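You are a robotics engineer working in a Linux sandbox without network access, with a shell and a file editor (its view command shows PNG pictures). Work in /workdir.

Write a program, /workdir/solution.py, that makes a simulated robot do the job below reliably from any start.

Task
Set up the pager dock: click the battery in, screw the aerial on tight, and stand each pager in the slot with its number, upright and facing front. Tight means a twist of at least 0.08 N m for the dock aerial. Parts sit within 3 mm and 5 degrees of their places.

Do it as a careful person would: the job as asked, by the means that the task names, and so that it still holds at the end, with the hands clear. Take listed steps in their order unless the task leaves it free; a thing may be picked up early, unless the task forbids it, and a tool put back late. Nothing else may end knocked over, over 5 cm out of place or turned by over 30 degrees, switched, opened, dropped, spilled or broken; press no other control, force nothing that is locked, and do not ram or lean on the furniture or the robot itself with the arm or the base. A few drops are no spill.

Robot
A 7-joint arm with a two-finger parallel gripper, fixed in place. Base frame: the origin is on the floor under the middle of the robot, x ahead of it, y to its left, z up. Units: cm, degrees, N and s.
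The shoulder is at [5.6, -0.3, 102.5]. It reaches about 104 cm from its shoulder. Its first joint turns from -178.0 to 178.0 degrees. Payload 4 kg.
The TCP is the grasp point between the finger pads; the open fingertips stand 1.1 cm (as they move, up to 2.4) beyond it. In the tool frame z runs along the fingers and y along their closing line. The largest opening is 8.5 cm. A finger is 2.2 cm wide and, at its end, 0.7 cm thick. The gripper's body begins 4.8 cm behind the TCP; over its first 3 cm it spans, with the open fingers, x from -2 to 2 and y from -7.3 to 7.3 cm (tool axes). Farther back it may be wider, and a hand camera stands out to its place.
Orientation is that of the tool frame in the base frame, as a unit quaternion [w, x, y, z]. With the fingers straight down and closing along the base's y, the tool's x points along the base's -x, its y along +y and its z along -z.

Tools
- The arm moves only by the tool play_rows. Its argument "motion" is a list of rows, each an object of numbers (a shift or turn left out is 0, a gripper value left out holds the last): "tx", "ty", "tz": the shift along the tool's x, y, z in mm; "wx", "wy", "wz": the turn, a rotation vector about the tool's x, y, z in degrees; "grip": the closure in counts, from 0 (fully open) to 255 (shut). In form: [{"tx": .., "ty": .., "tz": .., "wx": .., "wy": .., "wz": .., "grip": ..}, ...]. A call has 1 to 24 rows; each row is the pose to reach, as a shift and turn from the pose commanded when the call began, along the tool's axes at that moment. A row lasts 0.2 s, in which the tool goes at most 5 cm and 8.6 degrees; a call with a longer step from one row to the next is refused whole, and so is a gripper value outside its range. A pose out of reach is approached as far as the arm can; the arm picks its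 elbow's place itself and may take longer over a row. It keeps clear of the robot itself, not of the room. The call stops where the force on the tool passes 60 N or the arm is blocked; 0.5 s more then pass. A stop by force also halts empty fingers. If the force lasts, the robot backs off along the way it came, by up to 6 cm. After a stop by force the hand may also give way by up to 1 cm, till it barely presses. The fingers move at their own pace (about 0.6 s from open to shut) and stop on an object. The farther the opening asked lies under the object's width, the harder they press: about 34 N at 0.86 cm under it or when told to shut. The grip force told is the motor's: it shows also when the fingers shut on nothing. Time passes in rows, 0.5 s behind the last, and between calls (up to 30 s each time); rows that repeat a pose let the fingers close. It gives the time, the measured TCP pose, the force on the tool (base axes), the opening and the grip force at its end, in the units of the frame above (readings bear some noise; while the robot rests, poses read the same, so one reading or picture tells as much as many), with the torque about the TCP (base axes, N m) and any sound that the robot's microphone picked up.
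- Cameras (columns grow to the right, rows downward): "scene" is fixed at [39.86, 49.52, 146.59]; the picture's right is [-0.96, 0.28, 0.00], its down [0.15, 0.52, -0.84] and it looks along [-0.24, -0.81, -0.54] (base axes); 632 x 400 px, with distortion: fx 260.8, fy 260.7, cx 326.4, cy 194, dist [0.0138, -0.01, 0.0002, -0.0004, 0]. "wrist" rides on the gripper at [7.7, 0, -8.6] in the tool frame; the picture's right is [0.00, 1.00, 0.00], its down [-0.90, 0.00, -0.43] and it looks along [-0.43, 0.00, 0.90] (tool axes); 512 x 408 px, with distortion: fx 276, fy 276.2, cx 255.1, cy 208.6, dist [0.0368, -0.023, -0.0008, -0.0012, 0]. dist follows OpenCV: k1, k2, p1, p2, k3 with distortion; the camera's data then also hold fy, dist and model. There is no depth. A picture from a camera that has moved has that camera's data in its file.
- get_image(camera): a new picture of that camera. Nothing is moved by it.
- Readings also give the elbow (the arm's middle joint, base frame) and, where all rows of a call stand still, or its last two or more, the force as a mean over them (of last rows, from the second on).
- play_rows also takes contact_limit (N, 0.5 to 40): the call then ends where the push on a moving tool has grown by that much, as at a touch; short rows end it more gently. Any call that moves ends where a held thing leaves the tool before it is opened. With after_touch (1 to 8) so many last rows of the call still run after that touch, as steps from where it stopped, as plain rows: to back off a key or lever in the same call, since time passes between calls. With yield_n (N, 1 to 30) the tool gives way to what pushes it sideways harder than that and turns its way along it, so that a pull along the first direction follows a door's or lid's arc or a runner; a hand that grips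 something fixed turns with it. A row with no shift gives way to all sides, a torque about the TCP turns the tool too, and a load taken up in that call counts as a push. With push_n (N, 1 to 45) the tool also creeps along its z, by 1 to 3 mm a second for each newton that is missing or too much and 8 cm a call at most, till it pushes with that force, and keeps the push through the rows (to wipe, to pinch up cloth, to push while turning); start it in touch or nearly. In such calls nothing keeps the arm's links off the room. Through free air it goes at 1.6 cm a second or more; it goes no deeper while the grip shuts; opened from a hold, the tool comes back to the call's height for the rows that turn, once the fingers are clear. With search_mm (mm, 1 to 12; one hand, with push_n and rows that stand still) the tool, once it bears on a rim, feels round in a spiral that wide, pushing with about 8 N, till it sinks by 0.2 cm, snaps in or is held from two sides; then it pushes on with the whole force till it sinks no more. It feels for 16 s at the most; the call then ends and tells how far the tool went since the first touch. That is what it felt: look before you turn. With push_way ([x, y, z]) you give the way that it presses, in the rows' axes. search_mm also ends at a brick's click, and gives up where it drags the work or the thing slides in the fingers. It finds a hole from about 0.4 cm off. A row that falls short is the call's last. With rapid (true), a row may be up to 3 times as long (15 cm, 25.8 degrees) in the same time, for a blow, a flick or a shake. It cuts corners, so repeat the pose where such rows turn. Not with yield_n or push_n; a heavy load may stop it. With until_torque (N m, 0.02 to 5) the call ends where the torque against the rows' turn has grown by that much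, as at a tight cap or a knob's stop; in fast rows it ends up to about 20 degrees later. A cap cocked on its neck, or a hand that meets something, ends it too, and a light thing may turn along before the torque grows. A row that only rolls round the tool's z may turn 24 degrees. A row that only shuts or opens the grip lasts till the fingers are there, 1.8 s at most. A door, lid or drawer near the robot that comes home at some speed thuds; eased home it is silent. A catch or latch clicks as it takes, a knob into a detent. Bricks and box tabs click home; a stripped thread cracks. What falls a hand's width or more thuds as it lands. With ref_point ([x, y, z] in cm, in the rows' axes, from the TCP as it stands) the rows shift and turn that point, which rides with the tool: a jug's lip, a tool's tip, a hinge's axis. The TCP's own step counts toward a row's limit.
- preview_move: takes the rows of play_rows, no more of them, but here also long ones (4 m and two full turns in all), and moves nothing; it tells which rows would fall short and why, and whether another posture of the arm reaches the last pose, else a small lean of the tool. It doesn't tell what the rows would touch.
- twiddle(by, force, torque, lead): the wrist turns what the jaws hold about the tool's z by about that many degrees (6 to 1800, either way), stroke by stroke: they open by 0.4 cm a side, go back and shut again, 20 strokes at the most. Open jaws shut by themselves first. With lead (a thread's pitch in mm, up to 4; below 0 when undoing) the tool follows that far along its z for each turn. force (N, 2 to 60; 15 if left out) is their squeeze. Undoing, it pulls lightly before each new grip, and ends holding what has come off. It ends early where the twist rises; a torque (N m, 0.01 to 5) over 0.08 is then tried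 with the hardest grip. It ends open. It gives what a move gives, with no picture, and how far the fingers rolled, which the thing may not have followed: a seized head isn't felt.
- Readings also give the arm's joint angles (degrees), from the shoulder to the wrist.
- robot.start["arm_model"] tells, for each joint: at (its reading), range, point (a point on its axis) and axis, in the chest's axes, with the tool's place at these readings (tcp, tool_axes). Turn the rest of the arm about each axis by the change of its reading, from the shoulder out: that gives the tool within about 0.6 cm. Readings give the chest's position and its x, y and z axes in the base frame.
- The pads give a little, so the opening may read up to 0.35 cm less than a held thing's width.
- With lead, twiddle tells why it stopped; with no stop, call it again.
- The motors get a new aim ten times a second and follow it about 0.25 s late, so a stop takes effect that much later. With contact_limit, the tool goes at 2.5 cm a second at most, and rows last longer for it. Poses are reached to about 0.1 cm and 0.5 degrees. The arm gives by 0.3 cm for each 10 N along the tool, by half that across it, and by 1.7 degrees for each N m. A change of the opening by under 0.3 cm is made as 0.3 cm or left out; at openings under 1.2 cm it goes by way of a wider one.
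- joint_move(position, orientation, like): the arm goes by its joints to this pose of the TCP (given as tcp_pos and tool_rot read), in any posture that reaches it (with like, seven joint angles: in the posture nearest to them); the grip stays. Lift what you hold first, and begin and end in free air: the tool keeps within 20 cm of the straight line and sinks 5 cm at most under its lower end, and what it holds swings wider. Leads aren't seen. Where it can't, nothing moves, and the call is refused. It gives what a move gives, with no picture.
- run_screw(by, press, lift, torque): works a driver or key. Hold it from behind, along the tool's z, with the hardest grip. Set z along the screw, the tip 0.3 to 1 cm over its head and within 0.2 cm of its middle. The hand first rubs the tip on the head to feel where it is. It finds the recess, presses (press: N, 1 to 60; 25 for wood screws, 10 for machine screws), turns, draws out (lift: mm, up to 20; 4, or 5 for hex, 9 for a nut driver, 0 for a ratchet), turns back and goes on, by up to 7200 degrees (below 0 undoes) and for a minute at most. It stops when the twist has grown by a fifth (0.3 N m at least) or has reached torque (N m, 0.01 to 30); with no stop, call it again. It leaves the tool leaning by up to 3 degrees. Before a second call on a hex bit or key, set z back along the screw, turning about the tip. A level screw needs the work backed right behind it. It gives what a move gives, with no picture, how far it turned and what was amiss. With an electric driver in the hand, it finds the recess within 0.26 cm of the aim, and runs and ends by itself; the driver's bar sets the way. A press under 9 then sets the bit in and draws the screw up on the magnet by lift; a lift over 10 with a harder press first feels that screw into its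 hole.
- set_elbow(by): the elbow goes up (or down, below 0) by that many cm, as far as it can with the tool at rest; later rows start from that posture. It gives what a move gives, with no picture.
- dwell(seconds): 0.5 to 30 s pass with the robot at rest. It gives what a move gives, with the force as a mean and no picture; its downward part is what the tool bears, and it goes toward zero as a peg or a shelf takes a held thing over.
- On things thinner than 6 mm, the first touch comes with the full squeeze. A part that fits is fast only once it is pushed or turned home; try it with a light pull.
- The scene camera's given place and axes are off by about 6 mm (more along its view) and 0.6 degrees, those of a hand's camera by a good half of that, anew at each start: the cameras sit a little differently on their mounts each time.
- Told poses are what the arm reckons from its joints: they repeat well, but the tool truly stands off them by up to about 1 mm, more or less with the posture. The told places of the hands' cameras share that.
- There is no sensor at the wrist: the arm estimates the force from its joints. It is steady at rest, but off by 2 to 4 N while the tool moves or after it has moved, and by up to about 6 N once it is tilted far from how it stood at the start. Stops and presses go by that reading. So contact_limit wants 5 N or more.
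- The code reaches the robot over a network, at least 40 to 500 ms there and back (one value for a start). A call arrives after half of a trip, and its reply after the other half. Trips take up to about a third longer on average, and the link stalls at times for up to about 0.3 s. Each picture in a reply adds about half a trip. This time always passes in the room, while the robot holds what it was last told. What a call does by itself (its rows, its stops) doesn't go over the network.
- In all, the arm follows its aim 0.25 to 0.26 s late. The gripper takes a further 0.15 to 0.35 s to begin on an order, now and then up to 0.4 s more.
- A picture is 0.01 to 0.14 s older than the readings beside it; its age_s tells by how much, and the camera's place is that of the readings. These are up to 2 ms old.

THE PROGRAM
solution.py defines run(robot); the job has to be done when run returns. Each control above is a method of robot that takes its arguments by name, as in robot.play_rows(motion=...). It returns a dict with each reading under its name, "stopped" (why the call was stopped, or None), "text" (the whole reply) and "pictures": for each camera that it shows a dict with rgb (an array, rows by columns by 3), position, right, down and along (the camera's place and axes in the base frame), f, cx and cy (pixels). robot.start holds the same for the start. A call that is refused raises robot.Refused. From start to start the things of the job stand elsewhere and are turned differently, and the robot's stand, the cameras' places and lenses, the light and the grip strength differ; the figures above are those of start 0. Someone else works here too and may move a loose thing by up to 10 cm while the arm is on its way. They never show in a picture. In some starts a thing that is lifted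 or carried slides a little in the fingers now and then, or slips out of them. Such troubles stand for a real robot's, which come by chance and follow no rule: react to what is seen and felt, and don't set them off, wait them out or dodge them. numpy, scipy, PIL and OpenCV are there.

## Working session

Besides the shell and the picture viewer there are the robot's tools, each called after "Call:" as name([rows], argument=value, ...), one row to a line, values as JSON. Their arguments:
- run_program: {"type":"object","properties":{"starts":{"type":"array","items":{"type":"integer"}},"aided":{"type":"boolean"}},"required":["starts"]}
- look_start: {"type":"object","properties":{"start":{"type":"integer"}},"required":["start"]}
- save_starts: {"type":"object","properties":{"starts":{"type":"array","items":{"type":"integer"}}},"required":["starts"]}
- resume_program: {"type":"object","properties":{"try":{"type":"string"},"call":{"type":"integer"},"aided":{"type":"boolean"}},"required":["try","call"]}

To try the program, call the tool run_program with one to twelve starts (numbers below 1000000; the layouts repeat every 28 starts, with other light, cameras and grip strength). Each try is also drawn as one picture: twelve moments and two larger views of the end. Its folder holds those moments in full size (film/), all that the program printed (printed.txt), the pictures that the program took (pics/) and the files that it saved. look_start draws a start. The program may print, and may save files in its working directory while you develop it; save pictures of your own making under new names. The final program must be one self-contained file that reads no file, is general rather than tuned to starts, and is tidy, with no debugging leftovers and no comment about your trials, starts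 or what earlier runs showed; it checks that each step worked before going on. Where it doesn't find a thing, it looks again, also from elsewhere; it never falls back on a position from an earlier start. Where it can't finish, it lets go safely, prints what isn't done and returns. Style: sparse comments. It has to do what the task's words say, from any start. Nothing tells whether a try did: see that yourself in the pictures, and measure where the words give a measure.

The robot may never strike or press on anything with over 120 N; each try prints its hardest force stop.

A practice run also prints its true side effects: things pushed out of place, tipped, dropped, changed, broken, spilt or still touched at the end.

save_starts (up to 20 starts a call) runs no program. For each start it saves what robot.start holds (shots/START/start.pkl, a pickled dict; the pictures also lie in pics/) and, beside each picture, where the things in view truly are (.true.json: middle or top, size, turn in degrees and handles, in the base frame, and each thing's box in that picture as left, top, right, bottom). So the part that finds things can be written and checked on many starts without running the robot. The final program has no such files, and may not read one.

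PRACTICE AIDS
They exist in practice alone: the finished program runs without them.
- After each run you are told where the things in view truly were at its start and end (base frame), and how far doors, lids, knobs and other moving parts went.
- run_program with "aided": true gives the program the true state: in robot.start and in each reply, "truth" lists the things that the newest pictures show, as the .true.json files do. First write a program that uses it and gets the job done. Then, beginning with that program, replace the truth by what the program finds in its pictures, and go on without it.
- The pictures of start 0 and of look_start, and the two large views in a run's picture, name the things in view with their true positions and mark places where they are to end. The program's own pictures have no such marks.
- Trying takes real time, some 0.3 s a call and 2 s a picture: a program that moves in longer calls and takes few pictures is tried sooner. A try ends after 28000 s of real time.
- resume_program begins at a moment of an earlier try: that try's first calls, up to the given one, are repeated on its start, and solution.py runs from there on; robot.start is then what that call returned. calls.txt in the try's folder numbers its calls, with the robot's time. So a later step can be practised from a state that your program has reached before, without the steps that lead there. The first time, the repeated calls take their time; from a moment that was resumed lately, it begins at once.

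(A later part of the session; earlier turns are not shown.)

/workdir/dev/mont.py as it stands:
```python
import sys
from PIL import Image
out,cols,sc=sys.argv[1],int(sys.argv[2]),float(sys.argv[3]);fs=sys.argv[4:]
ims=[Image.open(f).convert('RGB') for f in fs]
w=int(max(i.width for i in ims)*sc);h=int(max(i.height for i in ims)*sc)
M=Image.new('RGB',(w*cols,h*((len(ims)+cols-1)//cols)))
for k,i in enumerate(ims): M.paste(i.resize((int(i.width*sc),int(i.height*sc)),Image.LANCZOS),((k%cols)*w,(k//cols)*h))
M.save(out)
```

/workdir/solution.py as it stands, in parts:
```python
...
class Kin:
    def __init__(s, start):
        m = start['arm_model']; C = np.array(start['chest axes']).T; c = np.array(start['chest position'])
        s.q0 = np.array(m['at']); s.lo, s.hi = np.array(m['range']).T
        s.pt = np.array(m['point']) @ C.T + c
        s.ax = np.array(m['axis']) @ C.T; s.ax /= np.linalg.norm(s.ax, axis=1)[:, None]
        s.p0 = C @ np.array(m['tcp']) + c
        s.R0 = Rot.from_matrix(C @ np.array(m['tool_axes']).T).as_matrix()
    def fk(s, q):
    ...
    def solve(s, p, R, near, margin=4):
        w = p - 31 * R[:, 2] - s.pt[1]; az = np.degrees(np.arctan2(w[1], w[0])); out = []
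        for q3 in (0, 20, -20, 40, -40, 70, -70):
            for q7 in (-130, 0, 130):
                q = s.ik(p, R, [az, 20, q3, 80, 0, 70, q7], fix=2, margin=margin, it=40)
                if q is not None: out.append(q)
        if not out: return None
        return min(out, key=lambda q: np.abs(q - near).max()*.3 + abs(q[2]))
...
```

View /tmp/a.png

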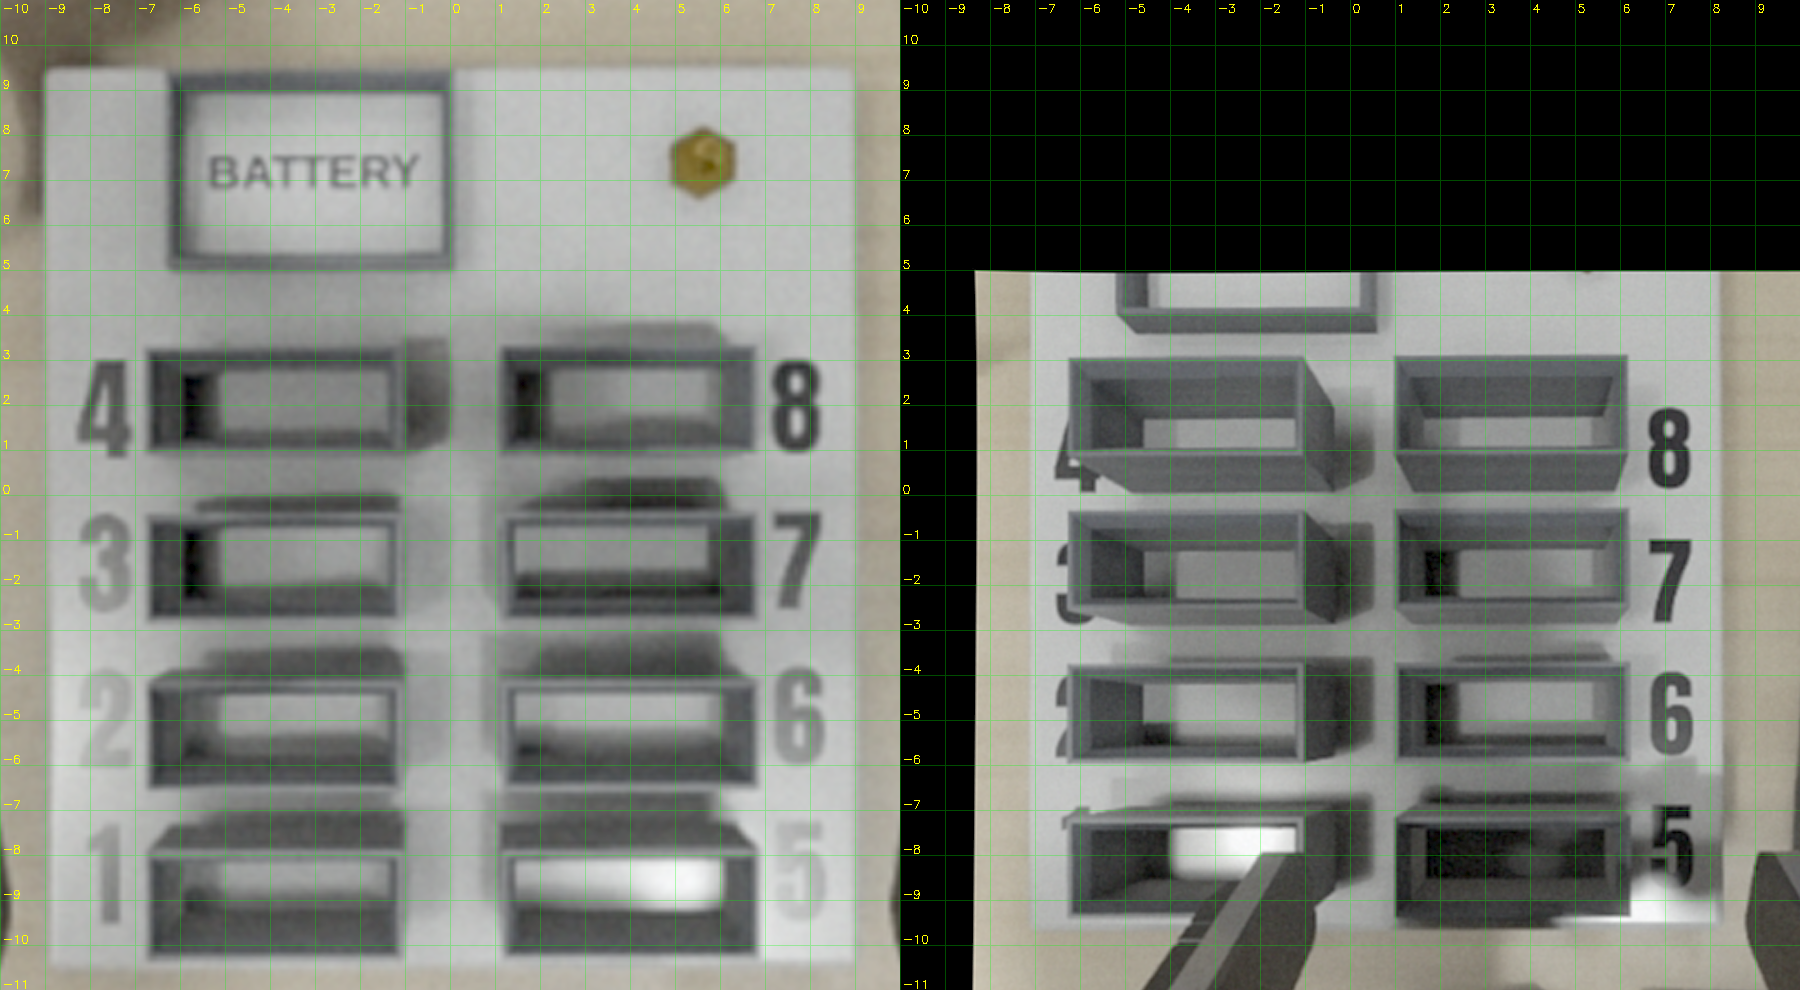

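View /tmp/b.png

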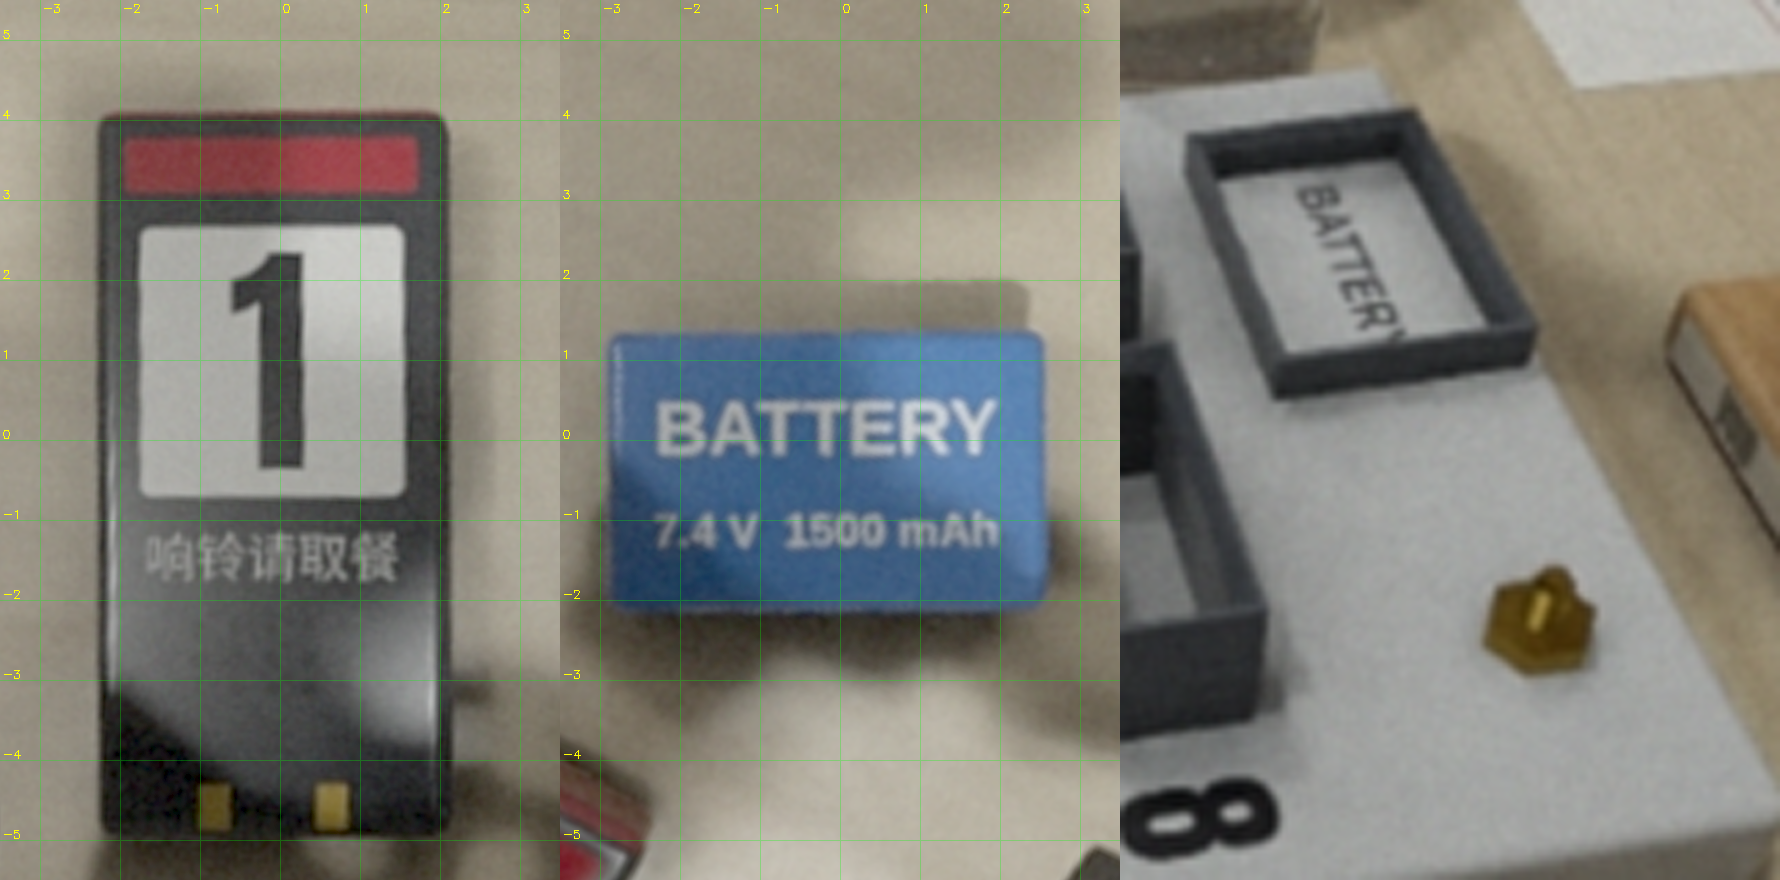

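```bash
mkdir -p /workdir/src && cd /workdir && cat > src/a_geom.py <<'E'
"""Sets up the pager dock: battery, aerial, then the eight pagers. Units: cm, degrees, N."""
import itertools

import cv2
import numpy as np
from scipy import ndimage
from scipy.optimize import linear_sum_assignment
from scipy.spatial import cKDTree
from scipy.spatial.transform import Rotation

UP = np.array([0.0, 0.0, 1.0])


class Trouble(Exception):
    """A step didn't work."""


# ---------------------------------------------------------------- poses

def pose(R=np.eye(3), p=(0, 0, 0)):
    T = np.eye(4)
    T[:3, :3], T[:3, 3] = R, p
    return T


def shift(x=0.0, y=0.0, z=0.0):
    return pose(p=(x, y, z))


def turn(x=0.0, y=0.0, z=0.0):
    return pose(Rotation.from_rotvec([x, y, z], degrees=True).as_matrix())


def nudge(v):
    """The pose of a shift (cm) and a rotation vector (degrees)."""
    return shift(*v[:3]) @ turn(*v[3:6])


def offset(A, B):
    """The shift and rotation vector that take A to B, in A's axes."""
    D = inv(A) @ B
    return np.r_[D[:3, 3], Rotation.from_matrix(D[:3, :3]).as_rotvec(degrees=True)]


def apart(A, B):
    v = offset(A, B)
    return np.linalg.norm(v[:3]), np.linalg.norm(v[3:])


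def inv(T):
    return np.linalg.inv(T)


def apply(T, X):
    return np.asarray(X, float) @ np.swapaxes(T[..., :3, :3], -1, -2) + (T[:3, 3] if T.ndim == 2 else T[..., None, :3, 3])


def raised(T, h):
    return shift(z=h) @ T


def heading(v):
    return np.degrees(np.arctan2(v[1], v[0]))


def wrap(a):
    return (a + 180) % 360 - 180


def unit(v):
    return v / np.maximum(np.linalg.norm(v, axis=-1, keepdims=True), 1e-9)


def box(x, y, z):
    """A box from its three ranges, as its pose and half sizes."""
    r = np.array([x, y, z], float)
    return shift(*r.mean(1)), np.abs(r[:, 1] - r[:, 0]) / 2


def placed(T, boxes):
    return [(T @ B, h) for B, h in boxes]


def skin(boxes, step):
    """Points on the faces of boxes."""
    out = []
    for B, h in boxes:
        g = np.stack(np.meshgrid(*[np.linspace(-a, a, int(np.ceil(2 * a / step)) + 1) for a in h]), -1).reshape(-1, 3)
        out.append(apply(B, g[(np.abs(g) > h - 1e-6).any(1)]))
    return np.concatenate(out)


def box_distance(X, boxes):
    d = np.full(X.shape[:-1], np.inf)
    for B, h in boxes:
        e = np.abs((X - B[:3, 3]) @ B[:3, :3]) - h
        d = np.minimum(d, np.sqrt((np.maximum(e, 0) ** 2).sum(-1)) + np.minimum(e.max(-1), 0))
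    return d


def hidden(eye, X, boxes):
    """Which points lie behind any of the boxes, seen from the eye."""
    out = np.zeros(len(X), bool)
    for B, h in boxes:
        o = (eye - B[:3, 3]) @ B[:3, :3]
        d = (X - eye) @ B[:3, :3]
        d = np.where(np.abs(d) < 1e-9, 1e-9, d)
        a, b = (-h - o) / d, (h - o) / d
        near, far = np.minimum(a, b).max(1), np.maximum(a, b).min(1)
        out |= (near < far) & (far > 0) & (near < 1)
    return out


E
cat > src/b_arm.py <<'E'
# ---------------------------------------------------------------- the arm and its hand

FULL_OPEN = 8.5
HAND_DOWN = pose([[0, 1, 0], [1, 0, 0], [0, 0, -1]])  # fingers down, closing along x, camera towards +y
HAND_BODY = [box((-2, 2), (-4.3, 4.3), (-8, -4.8)), box((-3.8, 3.8), (-4.3, 4.3), (-16, -8)),
             box((3.8, 10.2), (-2.3, 2.3), (-12.6, -10)), box((6.4, 9.4), (-2.3, 2.3), (-10, -8.1)),
             box((-5.5, -3.8), (-2, 2), (-12.4, -8.3)), box((3.8, 8.2), (-4.8, 4.8), (-18, -14.5))]


def tip_reach(width):
    """How far the fingertips stand beyond the TCP."""
    return 1.1 + 0.93 * (np.sqrt(5.715 ** 2 - (width / 2 - 0.5) ** 2) - 4.31)


def finger_boxes(width):
    w, t = width / 2, tip_reach(width)
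    return [box((-1.1, 1.1), (s * w, s * (w + thick)), (t - a, t - b))
            for s in (-1, 1) for thick, a, b in ((0.75, 0.8, 0), (1.4, 4.2, 0.8))]


def knuckle_boxes(width):
    w, t = width / 2, tip_reach(width)
    return [b for s in (-1, 1) for b in (box((-2, 2), (s * max(w - 1, 0), s * (w + 3.1)), (-4.8, t - 4.2)),
                                         box((-1.7, 1.7), (s * 4.3, s * max(w + 3.1, 6.6)), (-9.5, -4.8)))]


class Kinematics:
    SWIVELS = np.array([0, 12, -12, 25, -25, 40, -40, 60, -60])

    def __init__(self, start):
        model, C = start["arm_model"], np.array(start["chest axes"]).T
        self.zero = np.array(model["at"])
        self.low, self.high = np.array(model["range"]).T
        self.points = np.array(model["point"]) @ C.T + start["chest position"]
        self.axes = unit(np.array(model["axis"]) @ C.T)
        self.tool = pose(Rotation.from_matrix(C @ np.array(model["tool_axes"]).T).as_matrix(),
                         C @ model["tcp"] + start["chest position"])
        self.shoulder = self.points[1]
        self.wrist = apply(inv(self.tool), self.points[5]) * UP

    def forward(self, q):
        """Tool poses, joint places and joint axes for rows of joint angles."""
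        q = np.atleast_2d(q)
        R, t = np.tile(np.eye(3), (len(q), 1, 1)), np.zeros((len(q), 3))
        P, A = np.empty((2, len(q), 7, 3))
        for i, a in enumerate(np.radians(q - self.zero).T):
            P[:, i], A[:, i] = R @ self.points[i] + t, R @ self.axes[i]
            K = np.cross(np.eye(3), self.axes[i])
            R = R @ (np.eye(3) + np.sin(a)[:, None, None] * K + (1 - np.cos(a))[:, None, None] * (K @ K))
            t = P[:, i] - R @ self.points[i]
        T = np.tile(np.eye(4), (len(q), 1, 1))
        T[:, :3, :3], T[:, :3, 3] = R, t
        return T @ self.tool, P, A

    def postures(self, T):
        """Elbow-up joint angles for each pose, and how awkward each is (inf: out of reach)."""
        T = np.repeat(np.reshape(T, (-1, 4, 4)), len(self.SWIVELS), 0)
        goal = T[:, :3, :3] @ self.wrist + T[:, :3, 3]
        q = np.zeros((len(T), 7))
        q[:, 0], q[:, 1], q[:, 3] = heading((goal - self.points[0]).T), 15, 90
        q[:, 2] = np.resize(self.SWIVELS, len(T))
        free = [0, 1, 3]
        for _ in range(10):
            T0, P, A = self.forward(q)
            miss = goal - P[:, 5]
            J = np.cross(A[:, free], P[:, 5:6] - P[:, free])
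            step = np.linalg.solve(J @ J.transpose(0, 2, 1) + 2 * np.eye(3), J @ miss[..., None])[..., 0]
            q[:, free] += np.clip(np.degrees(step), -25, 25)
            q[:, 3] = np.clip(q[:, 3], 5, 170)
        T0, P, A = self.forward(q)
        B = np.stack([np.cross(A[:, 5], A[:, 4]), A[:, 5], A[:, 4]], -1)
        M = B.transpose(0, 2, 1) @ T[:, :3, :3] @ T0[:, :3, :3].transpose(0, 2, 1) @ B
        q[:, 4:] = np.degrees([np.arctan2(M[:, 1, 2], M[:, 0, 2]), np.arccos(np.clip(M[:, 2, 2], -1, 1)),
                               np.arctan2(M[:, 2, 1], -M[:, 2, 0])]).T
        q = wrap(np.stack([q, q * [1, 1, 1, 1, 1, -1, 1] + [0, 0, 0, 0, 180, 0, 180]], 1))
        room = np.minimum(q - self.low, self.high - q)
        cost = (np.abs(q[..., 2]) / 60 + np.abs(q[..., 4]) / 150 + np.maximum(0, 1 - np.abs(q[..., 5]) / 22) * 2
                + (np.maximum(0, 1 - room / [20, 20, 20, 12, 30, 15, 25]) ** 2).sum(-1) * 3
                + np.maximum(0, 1 - q[..., 3] / 35) * 3)
        cost[(room.min(-1) < 3) | (np.linalg.norm(goal - P[:, 5], axis=1) > 0.2)[:, None]] = np.inf
        n = 2 * len(self.SWIVELS)
        return q.reshape(-1, n, 7), cost.reshape(-1, n)

    def links(self, q):
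        """Tool poses, and points along the middle of the arm's links."""
        T, P, _ = self.forward(q)
        flange = T[:, :3, 3] - 17 * T[:, :3, 2]
        spans = ((P[:, 1], P[:, 3], 8), (P[:, 3], P[:, 5], 8), (P[:, 5], flange, 5))
        return T, np.concatenate([np.linspace(a, b, n, axis=1) for a, b, n in spans], 1)


E
cat > dev/collect.py <<'E'
import pickle
class A:
    def __init__(s,robot):
        s.r=robot; s.last=robot.start; s.shots=[]; s.k=Kinematics(robot.start)
    @property
    def q(s): return np.array(s.last['joint angles'])
    @property
    def T(s):
        q=s.last['tool_rot']; return pose(Rotation.from_quat(q[1:]+q[:1]).as_matrix(),s.last['tcp_pos'])
    def jm(s,T,zmin=113):
        q,c=s.k.postures(T); q,c=q[0],c[0]
        c=c+np.abs(q-s.q).max(1)/100
        for i in np.argsort(c):
            if not np.isfinite(c[i]): break
            path=s.k.forward(np.linspace(s.q,q[i],30))[0]
            if path[:,2,3].min()<min(zmin,T[2,3]-1,s.T[2,3]-1): continue
            r=Rotation.from_matrix(T[:3,:3]).as_quat()
            try: s.last=s.r.joint_move(position=T[:3,3].tolist(),orientation=[r[3],r[0],r[1],r[2]],like=q[i].tolist())
            except s.r.Refused as e: print('refused',e); continue
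            print('t',s.last['t'],'want',np.round(q[i]),'got',np.round(s.q),np.round(offset(T,s.T),2),s.last['stopped'])
            return True
        print('no way',T[:3,3]); return False
    def pic(s,cam='wrist',tag=''):
        r=s.r.get_image(camera=cam); s.shots.append((tag,cam,r,s.last)); return r
    def save(s): pickle.dump((s.r.start,s.shots),open('shots.pkl','wb'))
def truth(r,name):
    for t in r.get('truth',[]):
        if t['name']==name: return t
def run(robot):
    a=A(robot)
    p=a.T[:3,3]; az=heading(p-a.k.shoulder)
    a.jm(shift(*(a.k.shoulder*[1,1,0]))@turn(z=az-90)@shift(0,40,127)@turn(x=35)@HAND_DOWN)
    r=a.pic(tag='first')
    d=truth(r,'pager dock') or truth(robot.start,'pager dock')
    D=shift(d['centre'][0],d['centre'][1],90.9)@turn(z=d['yaw'])
    def cam_at(c,yaw=0,tilt=0):
        if a.jm(D@shift(*c)@turn(z=yaw)@turn(x=tilt+25.5)@HAND_DOWN@shift(-7.7,0,8.7)): a.pic(tag=str((c,yaw,tilt)))
    cam_at((0,-5,33),0,0)
    cam_at((-3,0,32),-75,0)
    cam_at((3,0,32),75,0)
    cam_at((16,-6,36),0,5)
    cam_at((12,-22,34),0,5)
    cam_at((0,-24,26),0,35)
    cam_at((-6,-22,34),0,5)
    cam_at((-24,-20,36),0,10)
    cam_at((-20,-8,40),0,10)
    a.save()
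E
cat src/a_geom.py src/b_arm.py dev/collect.py > solution.py; python3 - <<'E'
import sys; sys.path.insert(0,'/workdir')
from solution import *
import time
st=pickle.load(open('/workdir/shots/1/start.pkl','rb')); k=Kinematics(st)
q=np.random.default_rng(0).uniform([-90,0,0,40,-90,-90,-150],[0,40,0,130,90,90,150],(200,7))
T=k.forward(q)[0]; t=time.time(); Q,c=k.postures(T); print(time.time()-t)
print(np.isfinite(c).any(1).mean(), np.abs(Q-q[:,None]).max(2).min(1).max())
ok=np.isfinite(c); TT=k.forward(Q[ok])[0]; print(np.abs(TT-np.repeat(T[:,None],18,1)[ok]).max((0,2)))
# feasibility of placement by lean
for sh in ((0,-56),(5,-57),(13,-56),(8,-66),(30,-44)):
    D=shift(5.6-sh[0],-sh[1],90.9)
    for y in (2.4,-7.8):
        Ts=[D@shift(3.6,y-1.8,9.5+h)@turn(x=ph)@HAND_DOWN for ph in range(40,91,5) for h in (0,4)]
        Q,c=k.postures(np.array(Ts)); print(sh,y,np.round(c.min(1).reshape(-1,2).max(1),1))
E
```

```text
0.03483009338378906
1.0 12.604258679381672
[0.05241791 0.04563372 0.05448674 0.        ]
(0, -56) 2.4 [0.8 1.6 1.6 1.4 0.3 0.1 0.3 0.8 1.4 1.7 1.8]
(0, -56) -7.8 [1.2 2.1 2.  1.5 inf inf inf inf inf inf inf]
(5, -57) 2.4 [0.8 1.6 1.6 1.4 0.4 0.  0.1 0.5 0.9 1.2 1.2]
(5, -57) -7.8 [1.2 2.3 2.3 1.2 inf inf inf inf inf inf inf]
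(13, -56) 2.4 [0.6 1.1 1.2 0.9 0.3 0.2 0.2 0.4 0.7 0.9 0.9]
(13, -56) -7.8 [0.8 1.2 0.9 0.9 2.3 inf inf inf inf inf inf]
(8, -66) 2.4 [0.2 1.1 1.2 1.2 0.9 0.1 0.1 0.1 0.1 0.1 0.1]
(8, -66) -7.8 [0.8 1.4 1.6 1.3 0.3 0.1 0.3 0.8 1.4 1.7 1.7]
(30, -44) 2.4 [0.4 0.4 0.5 0.6 0.6 0.5 0.5 0.5 0.4 0.5 0.5]
(30, -44) -7.8 [0.4 0.4 0.6 0.7 0.8 0.9 1.2 1.5 1.7 1.8 2.2]
```

Call:
run_program(starts=[1,2,7,10,14,15], aided=true)

```text
start 1: the program ran to its end; ended at 55 s after 18 calls; force stops 0; side effects: none; picture: runs/006_start1/film.png
truly, at the start (base frame, cm): number six pager middle [53.2, -10.1, 91.6], turned -156.0 degrees; number three pager middle [39.8, -18.0, 91.6], turned -128.0 degrees; number eight pager middle [36.1, -25.6, 91.6], turned -132.0 degrees; number one pager middle [30.0, -28.7, 91.6], turned -133.0 degrees; number four pager middle [24.9, -34.9, 91.6], turned -141.0 degrees; number seven pager middle [17.9, -40.0, 91.6], turned -144.0 degrees; number two pager middle [52.9, -27.3, 91.6], turned -136.0 degrees; number five pager middle [31.1, -52.7, 91.6], turned -153.0 degrees; dock battery middle [41.6, -57.8, 92.0], turned -19.0 degrees; dock aerial middle [59.9, -18.2, 91.8], turned 73.0 degrees; pager dock middle [45.6, -39.9, 93.1], turned -135.0 degrees
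truly, at the end (base frame, cm): number six pager middle [53.2, -10.1, 91.6], turned -156.0 degrees; number three pager middle [39.8, -18.0, 91.6], turned -128.0 degrees; number eight pager middle [36.1, -25.6, 91.6], turned -132.0 degrees; number one pager middle [30.0, -28.7, 91.6], turned -133.0 degrees; number four pager middle [24.9, -34.9, 91.6], turned -141.0 degrees; number seven pager middle [17.9, -40.0, 91.6], turned -144.0 degrees; number two pager middle [52.9, -27.3, 91.6], turned -136.0 degrees; number five pager middle [31.1, -52.7, 91.6], turned -153.0 degrees; dock battery middle [41.6, -57.8, 92.0], turned -19.0 degrees; dock aerial middle [59.9, -18.2, 91.8], turned 73.0 degrees; lid middle [61.9, -33.6, 111.9], turned -135.0 degrees; lid middle [69.8, -25.9, 102.5], turned -135.0 degrees; water bottle middle [61.9, -33.6, 101.5], turned -135.0 degrees; takeaway cup middle [69.7, -25.8, 96.5], turned -135.0 degrees; pager dock middle [45.6, -39.9, 93.1], turned -135.0 degrees; taped box of rice middle [80.3, -15.2, 93.4], turned -132.0 degrees
truly, parts that move: microwave door turns from 0 (shut) to 100 (open) degrees: 0 at the start, 0 to 0 on the way, 0 at the end
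t 6.3 want [-73. -11.   0.  85.  -1.  71.   2.] got [-69. -11.   2.  85.   0.  70.   0.] [ 0.04 -0.05  0.02 -0.01  0.15  0.19] None
t 9.6 want [-46.   5.   0.  92.  -0.  58.   1.] got [-45.   5.   1.  92.  -0.  58.   1.] [ 0.02 -0.04  0.07  0.09 -0.16  0.11] None
t 16.2 want [-25.  35.   0.  51.  26.  96. -92.] got [-25.  34.   1.  51.  25.  96. -92.] [ 0.03 -0.03  0.02  0.18  0.09 -0.03] None
t 28.6 want [-60.  35.  12.  51. 148. -99. -84.] got [-58.  35.  17.  51. 145. -99. -82.] [-0.05 -0.02  0.   -0.15  0.06  0.01] None
t 39.4 want [-72.   6.   0.  87. -15.  59.  32.] got [-74.   6.  -2.  87. -15.  59.  31.] [ 0.04  0.01  0.03 -0.02  0.12  0.1 ] None
t 42.2 want [-82. -15.   0. 110. -21.  61.  43.] got [-77. -15.   4. 111. -19.  60.  41.] [-0.01  0.01 -0.01  0.02  0.22  0.11] None
no way [ 31.30260716 -25.60260716 105.91417617]
t 47.4 want [-26. -20.   0. 113.  11.  58. -23.] got [-26. -20.   0. 113.  12.  58. -23.] [-0.04 -0.07 -0.01 -0.02 -0.   -0.06] None
t 51.2 want [  9.  -3.   0. 100.  32.  64. -64.] got [  5.  -2.  -4. 100.  31.  64. -63.] [-0.01  0.    0.02  0.02 -0.1   0.06] None
t 54.4 want [-11.   5.   0.  85.  22.  62. -40.] got [ -6.   5.   6.  84.  21.  62. -39.] [-0.02 -0.    0.03 -0.05 -0.34 -0.01] None

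start 2: the program ran to its end; ended at 34 s after 18 calls; force stops 0; side effects: none; picture: runs/006_start2/film.png
truly, at the start (base frame, cm): number six pager middle [36.7, -48.7, 91.6], turned 152.0 degrees; number three pager middle [25.0, -47.3, 91.6], turned 178.0 degrees; number eight pager middle [18.0, -47.3, 91.6], turned 179.0 degrees; number one pager middle [11.4, -45.9, 91.6], turned -175.0 degrees; number four pager middle [4.6, -48.9, 91.6], turned 178.0 degrees; number seven pager middle [-3.4, -48.6, 91.6], turned -167.0 degrees; number two pager middle [29.6, -61.4, 91.6], turned 175.0 degrees; number five pager middle [-3.3, -66.4, 91.6], turned 160.0 degrees; dock battery middle [-1.3, -78.2, 92.0], turned 150.0 degrees; dock aerial middle [36.6, -60.1, 94.4], turned -153.0 degrees; pager dock middle [14.0, -65.5, 93.1], turned 180.0 degrees
truly, at the end (base frame, cm): number six pager middle [36.7, -48.7, 91.6], turned 152.0 degrees; number three pager middle [25.0, -47.3, 91.6], turned 178.0 degrees; number eight pager middle [18.0, -47.3, 91.6], turned 179.0 degrees; number one pager middle [11.4, -45.9, 91.6], turned -175.0 degrees; number four pager middle [4.6, -48.9, 91.6], turned 178.0 degrees; number seven pager middle [-3.4, -48.6, 91.6], turned -167.0 degrees; number two pager middle [29.6, -61.4, 91.6], turned 175.0 degrees; number five pager middle [-3.3, -66.4, 91.6], turned 160.0 degrees; dock battery middle [-1.3, -78.2, 92.0], turned 150.0 degrees; dock aerial middle [36.6, -60.1, 94.4], turned -153.0 degrees; lid middle [30.0, -72.5, 111.9], turned 180.0 degrees; lid middle [41.0, -72.7, 102.5], turned 180.0 degrees; water bottle middle [30.0, -72.5, 101.5], turned 180.0 degrees; takeaway cup middle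 [41.0, -72.5, 96.5], turned 180.0 degrees; pager dock middle [14.0, -65.5, 93.1], turned 180.0 degrees; taped box of rice middle [56.0, -72.5, 93.4], turned -177.0 degrees
truly, parts that move: power slider slides from 0 (shut) to 12 (open) mm: 12 at the start, 12 to 12 on the way, 12 at the end; print key slides from 0 (shut) to 2 (open) mm: -0 at the start, -0 to -0 on the way, -0 at the end; microwave door turns from 0 (shut) to 100 (open) degrees: 0 at the start, 0 to 0 on the way, 0 at the end
t 4.3 want [-108.  -11.    0.   85.   -1.   71.    2.] got [-103.  -11.    3.   85.    1.   71.    0.] [ 0.04  0.02  0.   -0.14  0.01 -0.12] None
t 6.9 want [-80.  18.   0.  75.   5.  62. -12.] got [-81.  19.  -2.  74.   6.  62. -12.] [ 0.04 -0.07 -0.    0.   -0.18 -0.  ] None
no way [ 20.09527082 -64.67062468 111.73257258]
t 12.5 want [-100.   51.    0.   20.  -26.  106.   77.] got [-101.   51.   -4.   20.  -23.  105.   76.] [-0.01  0.02  0.02  0.05  0.    0.21] None
t 16.8 want [-101.   15.    0.   77.   -7.   58.   13.] got [-100.   15.    1.   77.   -7.   58.   13.] [ 0.02 -0.01 -0.03 -0.12  0.09  0.14] None
t 19.2 want [-99.  -7.   0. 105.  -6.  53.  11.] got [-97.  -7.   2. 105.  -6.  52.  11.] [ 0.01  0.01 -0.06  0.    0.17 -0.  ] None
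t 24.2 want [-67.  -1.   0. 139. -52. -26.  37.] got [-75.  -1.  -7. 139. -51. -25.  36.] [-0.05  0.04  0.02  0.29 -0.12 -0.02] None
t 29.5 want [-62.  -3.   0. 101.  17.  56. -35.] got [-61.  -3.   0. 100.  17.  56. -35.] [-0.03 -0.03  0.   -0.18 -0.17  0.04] None
t 31.8 want [-40.  14.   0.  81.  30.  64. -59.] got [-39.  14.   1.  81.  29.  64. -58.] [ 0.02 -0.06  0.02  0.05 -0.17  0.1 ] None
t 33.9 want [-54.  23.   0.  62.  22.  67. -39.] got [-52.  23.   3.  61.  20.  68. -38.] [ 0.08  0.02  0.02  0.1  -0.27  0.2 ] None

start 7: the program ran to its end; ended at 51 s after 21 calls; force stops 0; side effects: none; picture: runs/006_start7/film.png
truly, at the start (base frame, cm): number six pager middle [68.8, -5.7, 91.6], turned -151.0 degrees; number three pager middle [50.4, -8.2, 91.6], turned -130.0 degrees; number eight pager middle [44.5, -15.5, 91.6], turned -166.0 degrees; number one pager middle [37.2, -21.2, 91.6], turned -132.0 degrees; number four pager middle [31.6, -26.7, 91.6], turned -127.0 degrees; number seven pager middle [25.9, -32.1, 91.6], turned -147.0 degrees; number two pager middle [59.2, -20.1, 91.6], turned -135.0 degrees; number five pager middle [37.5, -37.9, 91.6], turned -134.0 degrees; dock battery middle [49.0, -52.4, 92.0], turned -130.0 degrees; dock aerial middle [63.2, -12.3, 91.8], turned 100.0 degrees; pager dock middle [52.7, -32.9, 93.1], turned -135.0 degrees; water bottle middle [68.9, -26.5, 101.5], turned -135.0 degrees; rubber stamp middle [66.5, -41.0, 94.8], turned -135.0 degrees; lid middle [76.8, -18.8, 102.5], turned -135.0 degrees
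truly, at the end (base frame, cm): number six pager middle [68.8, -5.7, 91.6], turned -151.0 degrees; number three pager middle [50.4, -8.2, 91.6], turned -130.0 degrees; number eight pager middle [44.5, -15.5, 91.6], turned -166.0 degrees; number one pager middle [37.2, -21.2, 91.6], turned -132.0 degrees; number four pager middle [31.6, -26.7, 91.6], turned -127.0 degrees; number seven pager middle [25.9, -32.1, 91.6], turned -147.0 degrees; number two pager middle [59.2, -20.1, 91.6], turned -135.0 degrees; number five pager middle [37.5, -37.9, 91.6], turned -134.0 degrees; dock battery middle [49.0, -52.4, 92.0], turned -130.0 degrees; dock aerial middle [63.2, -12.3, 91.8], turned 100.0 degrees; lid middle [68.9, -26.5, 111.9], turned -135.0 degrees; lid middle [76.8, -18.8, 102.5], turned -135.0 degrees; water bottle middle [68.9, -26.5, 101.5], turned -135.0 degrees; takeaway cup middle [76.7, -18.7, 96.5], turned -135.0 degrees; pager dock middle [52.7, -32.9, 93.1], turned -135.0 degrees; taped box of rice middle [87.3, -8.1, 93.4], turned -132.0 degrees
truly, parts that move: microwave door turns from 0 (shut) to 100 (open) degrees: 0 at the start, 0 to 0 on the way, 0 at the end
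t 7.9 want [-38. -11.   0.  85.  -1.  71.   2.] got [-34. -11.   2.  85.  -0.  71.   1.] [-0.05 -0.03 -0.03  0.18 -0.05  0.05] None
t 9.9 want [-30.   7.   0.  90.   8.  59. -18.] got [-31.   7.  -2.  90.   8.  59. -18.] [-0.   -0.05  0.06  0.12  0.11 -0.1 ] None
t 14.8 want [-13.  43.  12.  36.  18. 105. -94.] got [-12.  43.  14.  36.  16. 105. -94.] [-0.01  0.02  0.    0.2  -0.02  0.13] None
t 29.0 want [-49.  31.  12.  58. 148. -91. -92.] got [-47.  31.  15.  58. 146. -92. -91.] [0.02 0.03 0.   0.17 0.15 0.08] None
t 40.1 want [-56.   2.   0.  92.  -7.  56.  13.] got [-50.   2.   7.  92.  -7.  56.  14.] [ 0.06  0.02 -0.05  0.04 -0.03  0.11] None
refused it found no way there; nothing moved
refused it found no way there; nothing moved
refused it found no way there; nothing moved
t 43.8 want [ -6. -26.  25. 114.  20.  60. -19.] got [ -7. -26.  24. 114.  20.  60. -18.] [-0.04 -0.03 -0.05  0.01  0.13 -0.  ] None
no way [ 38.40260716 -18.60260716 105.91417617]
t 46.5 want [ -1. -12.   0. 108.  23.  62. -51.] got [ -3. -12.  -1. 108.  23.  62. -50.] [ 0.02 -0.02  0.02 -0.34  0.15 -0.1 ] None
t 48.7 want [ 18.   9.   0.  87.  34.  69. -71.] got [ 16.   9.  -2.  87.  34.  70. -71.] [-0.02 -0.03  0.04 -0.01 -0.12  0.16] None
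t 51.0 want [  0.  14.   0.  74.  27.  68. -50.] got [  3.  14.   3.  74.  25.  68. -49.] [-0.01  0.07  0.03  0.09 -0.16  0.2 ] None

start 10: the program crashed; ended at 6 s after 2 calls; force stops 0; side effects: none; picture: runs/006_start10/film.png
truly, at the start (base frame, cm): number six pager middle [33.4, 54.2, 91.6], turned -80.0 degrees; number three pager middle [31.5, 45.8, 91.6], turned -110.0 degrees; number eight pager middle [32.3, 34.0, 91.6], turned -79.0 degrees; number one pager middle [31.2, 26.2, 91.6], turned -92.0 degrees; number four pager middle [30.9, 17.3, 91.6], turned -88.0 degrees; number seven pager middle [30.6, 9.9, 91.6], turned -86.0 degrees; number two pager middle [47.5, 44.9, 91.6], turned -91.0 degrees; number five pager middle [48.9, 11.0, 91.6], turned -93.0 degrees; dock battery middle [67.7, 17.4, 92.0], turned 93.0 degrees; dock aerial middle [45.1, 53.2, 94.4], turned -96.0 degrees
truly, at the end (base frame, cm): number six pager middle [33.4, 54.2, 91.6], turned -80.0 degrees; number three pager middle [31.5, 45.8, 91.6], turned -110.0 degrees; number eight pager middle [32.3, 34.0, 91.6], turned -79.0 degrees; number one pager middle [31.2, 26.2, 91.6], turned -92.0 degrees; number four pager middle [30.9, 17.3, 91.6], turned -88.0 degrees; number seven pager middle [30.6, 9.9, 91.6], turned -86.0 degrees; number two pager middle [47.5, 44.9, 91.6], turned -91.0 degrees; number five pager middle [48.9, 11.0, 91.6], turned -93.0 degrees; dock battery middle [67.7, 17.4, 92.0], turned 93.0 degrees; dock aerial middle [45.1, 53.2, 94.4], turned -96.0 degrees
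t 5.8 want [ 78. -11.   0.  85.  -1.  71.   2.] got [ 78. -11.   0.  85.  -1.  71.   2.] [ 0.    0.01 -0.01  0.02 -0.21 -0.14] None
Traceback (most recent call last):
  File "solution.py", line 239, in run
    D=shift(d['centre'][0],d['centre'][1],90.9)@turn(z=d['yaw'])
            ~^^^^^^^^^^
TypeError: 'NoneType' object is not subscriptable

start 14: the program ran to its end; ended at 54 s after 18 calls; force stops 0; side effects: none; picture: runs/006_start14/film.png
truly, at the start (base frame, cm): number six pager middle [43.0, -38.3, 91.6], turned 167.0 degrees; number three pager middle [31.2, -35.7, 91.6], turned 176.0 degrees; number eight pager middle [24.3, -36.1, 91.6], turned 178.0 degrees; number one pager middle [17.0, -35.5, 91.6], turned -180.0 degrees; number four pager middle [10.1, -36.4, 91.6], turned 178.0 degrees; number seven pager middle [0.7, -36.8, 91.6], turned -169.0 degrees; number two pager middle [32.7, -48.1, 91.6], turned -171.0 degrees; number five pager middle [2.5, -53.9, 91.6], turned 172.0 degrees; dock battery middle [3.0, -63.0, 92.0], turned -174.0 degrees; dock aerial middle [44.6, -51.5, 91.8], turned 83.0 degrees; pager dock middle [19.0, -55.5, 93.1], turned 180.0 degrees; lid middle [35.0, -62.5, 111.9], turned 180.0 degrees; water bottle middle [35.0, -62.5, 101.5], turned 180.0 degrees; lid middle [46.0, -62.7, 102.5], turned 180.0 degrees
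truly, at the end (base frame, cm): number six pager middle [43.0, -38.3, 91.6], turned 167.0 degrees; number three pager middle [31.2, -35.7, 91.6], turned 176.0 degrees; number eight pager middle [24.3, -36.1, 91.6], turned 178.0 degrees; number one pager middle [17.0, -35.5, 91.6], turned -180.0 degrees; number four pager middle [10.1, -36.4, 91.6], turned 178.0 degrees; number seven pager middle [0.7, -36.8, 91.6], turned -169.0 degrees; number two pager middle [32.7, -48.1, 91.6], turned -171.0 degrees; number five pager middle [2.5, -53.9, 91.6], turned 172.0 degrees; dock battery middle [3.0, -63.0, 92.0], turned -174.0 degrees; dock aerial middle [44.6, -51.5, 91.8], turned 83.0 degrees; lid middle [35.0, -62.5, 111.9], turned 180.0 degrees; lid middle [46.0, -62.7, 102.5], turned 180.0 degrees; water bottle middle [35.0, -62.5, 101.5], turned 180.0 degrees; takeaway cup middle [46.0, -62.5, 96.5], turned 180.0 degrees; pager dock middle [19.0, -55.5, 93.1], turned 180.0 degrees; taped box of rice middle [61.0, -62.5, 93.4], turned -177.0 degrees
truly, parts that move: microwave door turns from 0 (shut) to 100 (open) degrees: 0 at the start, 0 to 0 on the way, 0 at the end
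t 6.3 want [-69. -11.   0.  85.  -1.  71.   2.] got [-66. -11.   2.  85.  -0.  71.   1.] [-0.    0.01 -0.03 -0.01  0.08  0.13] None
t 8.5 want [-69.   7.   0.  90.  10.  60. -24.] got [-67.   7.   3.  90.  10.  60. -24.] [-0.01  0.02  0.04  0.1  -0.    0.27] None
t 12.8 want [-51.  46.  25.  32.   8. 108. -93.] got [-52.  46.  24.  31.   9. 108. -93.] [ 0.02  0.   -0.01 -0.11 -0.1   0.13] None
t 26.3 want [-90.  29.  12.  61. 149. -89. -94.] got [-88.  29.  16.  62. 147. -90. -93.] [-0.02  0.    0.01 -0.12 -0.2  -0.2 ] None
t 39.0 want [-96.   0.   0.  94.  -3.  55.   7.] got [-82.   0.  14.  94.  -4.  55.   7.] [-0.06  0.02  0.04  0.06  0.07  0.1 ] None
t 45.5 want [-87. -22.   0. 114.   2.  57.  -4.] got [-85. -22.   1. 115.   3.  57.  -5.] [ 0.01  0.    0.   -0.11  0.17 -0.2 ] None
no way [ 19.         -35.28043314 105.91417617]
t 49.9 want [-40.  -9.   0. 106.  26.  65. -58.] got [-41.  -9.  -1. 106.  26.  64. -58.] [-0.01 -0.06  0.06 -0.08  0.24 -0.02] None
t 51.8 want [-24.  13.   0.  83.  34.  72. -73.] got [-24.  13.   0.  83.  34.  72. -73.] [-0.08 -0.07  0.01 -0.   -0.17 -0.26] None
t 53.9 want [-41.  17.   0.  70.  28.  71. -53.] got [-40.  17.   2.  70.  27.  71. -52.] [ 0.02  0.01  0.01 -0.03 -0.19 -0.18] None

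start 15: the program ran to its end; ended at 50 s after 21 calls; force stops 0; side effects: none; picture: runs/006_start15/film.png
truly, at the start (base frame, cm): number six pager middle [63.6, -9.6, 91.6], turned -126.0 degrees; number three pager middle [46.5, -12.2, 91.6], turned -145.0 degrees; number eight pager middle [39.6, -19.6, 91.6], turned -152.0 degrees; number one pager middle [35.3, -26.1, 91.6], turned -132.0 degrees; number four pager middle [28.7, -32.2, 91.6], turned -136.0 degrees; number seven pager middle [22.2, -35.5, 91.6], turned -125.0 degrees; number two pager middle [54.0, -22.2, 91.6], turned -125.0 degrees; number five pager middle [32.3, -45.4, 91.6], turned -131.0 degrees; dock battery middle [38.0, -52.5, 92.0], turned -153.0 degrees; dock aerial middle [62.7, -17.7, 94.4], turned -163.0 degrees; pager dock middle [49.1, -36.4, 93.1], turned -135.0 degrees
truly, at the end (base frame, cm): number six pager middle [63.6, -9.6, 91.6], turned -126.0 degrees; number three pager middle [46.5, -12.2, 91.6], turned -145.0 degrees; number eight pager middle [39.6, -19.6, 91.6], turned -152.0 degrees; number one pager middle [35.3, -26.1, 91.6], turned -132.0 degrees; number four pager middle [28.7, -32.2, 91.6], turned -136.0 degrees; number seven pager middle [22.2, -35.5, 91.6], turned -125.0 degrees; number two pager middle [54.0, -22.2, 91.6], turned -125.0 degrees; number five pager middle [32.3, -45.4, 91.6], turned -131.0 degrees; dock battery middle [38.0, -52.5, 92.0], turned -153.0 degrees; dock aerial middle [62.7, -17.7, 94.4], turned -163.0 degrees; lid middle [65.4, -30.1, 111.9], turned -135.0 degrees; lid middle [73.3, -22.4, 102.5], turned -135.0 degrees; water bottle middle [65.4, -30.1, 101.5], turned -135.0 degrees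; takeaway cup middle [73.2, -22.3, 96.5], turned -135.0 degrees; pager dock middle [49.1, -36.4, 93.1], turned -135.0 degrees; taped box of rice middle [83.8, -11.7, 93.4], turned -132.0 degrees
truly, parts that move: power slider slides from 0 (shut) to 12 (open) mm: 12 at the start, 12 to 12 on the way, 12 at the end; microwave door turns from 0 (shut) to 100 (open) degrees: 0 at the start, 0 to 0 on the way, 0 at the end
t 6.4 want [-70. -11.   0.  85.  -1.  71.   2.] got [-67. -11.   3.  85.  -0.  71.   1.] [-0.05  0.01 -0.05  0.12  0.02  0.07] None
t 9.1 want [-37.   5.   0.  92.   4.  58.  -9.] got [-37.   5.   0.  91.   4.  58.  -9.] [-0.01 -0.06  0.02 -0.28 -0.14  0.13] None
t 14.6 want [-21.  38.   0.  45.  26. 101. -95.] got [-21.  38.   0.  44.  25. 101. -95.] [-0.03  0.01  0.01 -0.11 -0.08 -0.1 ] None
t 25.6 want [-55.  32.  12.  55. 148. -95. -87.] got [-54.  32.  14.  55. 147. -96. -87.] [ 0.05 -0.05 -0.03  0.2   0.04  0.09] None
t 35.9 want [-64.   4.   0.  90. -12.  57.  23.] got [-64.   4.  -0.  90. -11.  57.  23.] [ 0.02  0.04 -0.   -0.06  0.01  0.09] None
refused it found no way there; nothing moved
refused it found no way there; nothing moved
t 38.5 want [-89. -19. -12. 112. -22.  61.  38.] got [-87. -19. -10. 113. -22.  61.  38.] [-0.02 -0.    0.01 -0.02  0.28 -0.12] None
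no way [ 34.80260716 -22.10260716 105.91417617]
refused it found no way there; nothing moved
t 41.5 want [-86. -27. -40. 110. -19.  61.   4.] got [-85. -26. -40. 110. -19.  60.   4.] [ 0.02  0.01  0.02  0.04 -0.03  0.11] None
t 47.2 want [ 14.   3.   0.  94.  33.  67. -68.] got [ 12.   3.  -2.  94.  33.  67. -68.] [-0.01  0.    0.04  0.03 -0.22 -0.09] None
t 49.5 want [ -5.   9.   0.  80.  25.  65. -46.] got [ -4.   9.   2.  80.  24.  65. -45.] [ 0.07  0.05  0.05 -0.22 -0.12 -0.02] None
```

```bash
cd /workdir; python3 dev/mont.py /tmp/a.png 4 0.92 $(ls runs/006_start1/pics/*wrist.png | tail -n +2 | head -8) $(ls runs/006_start14/pics/*wrist.png | tail -n +2 | sed -n '1p;2p;5p;9p')
```

```text
(no output)
```

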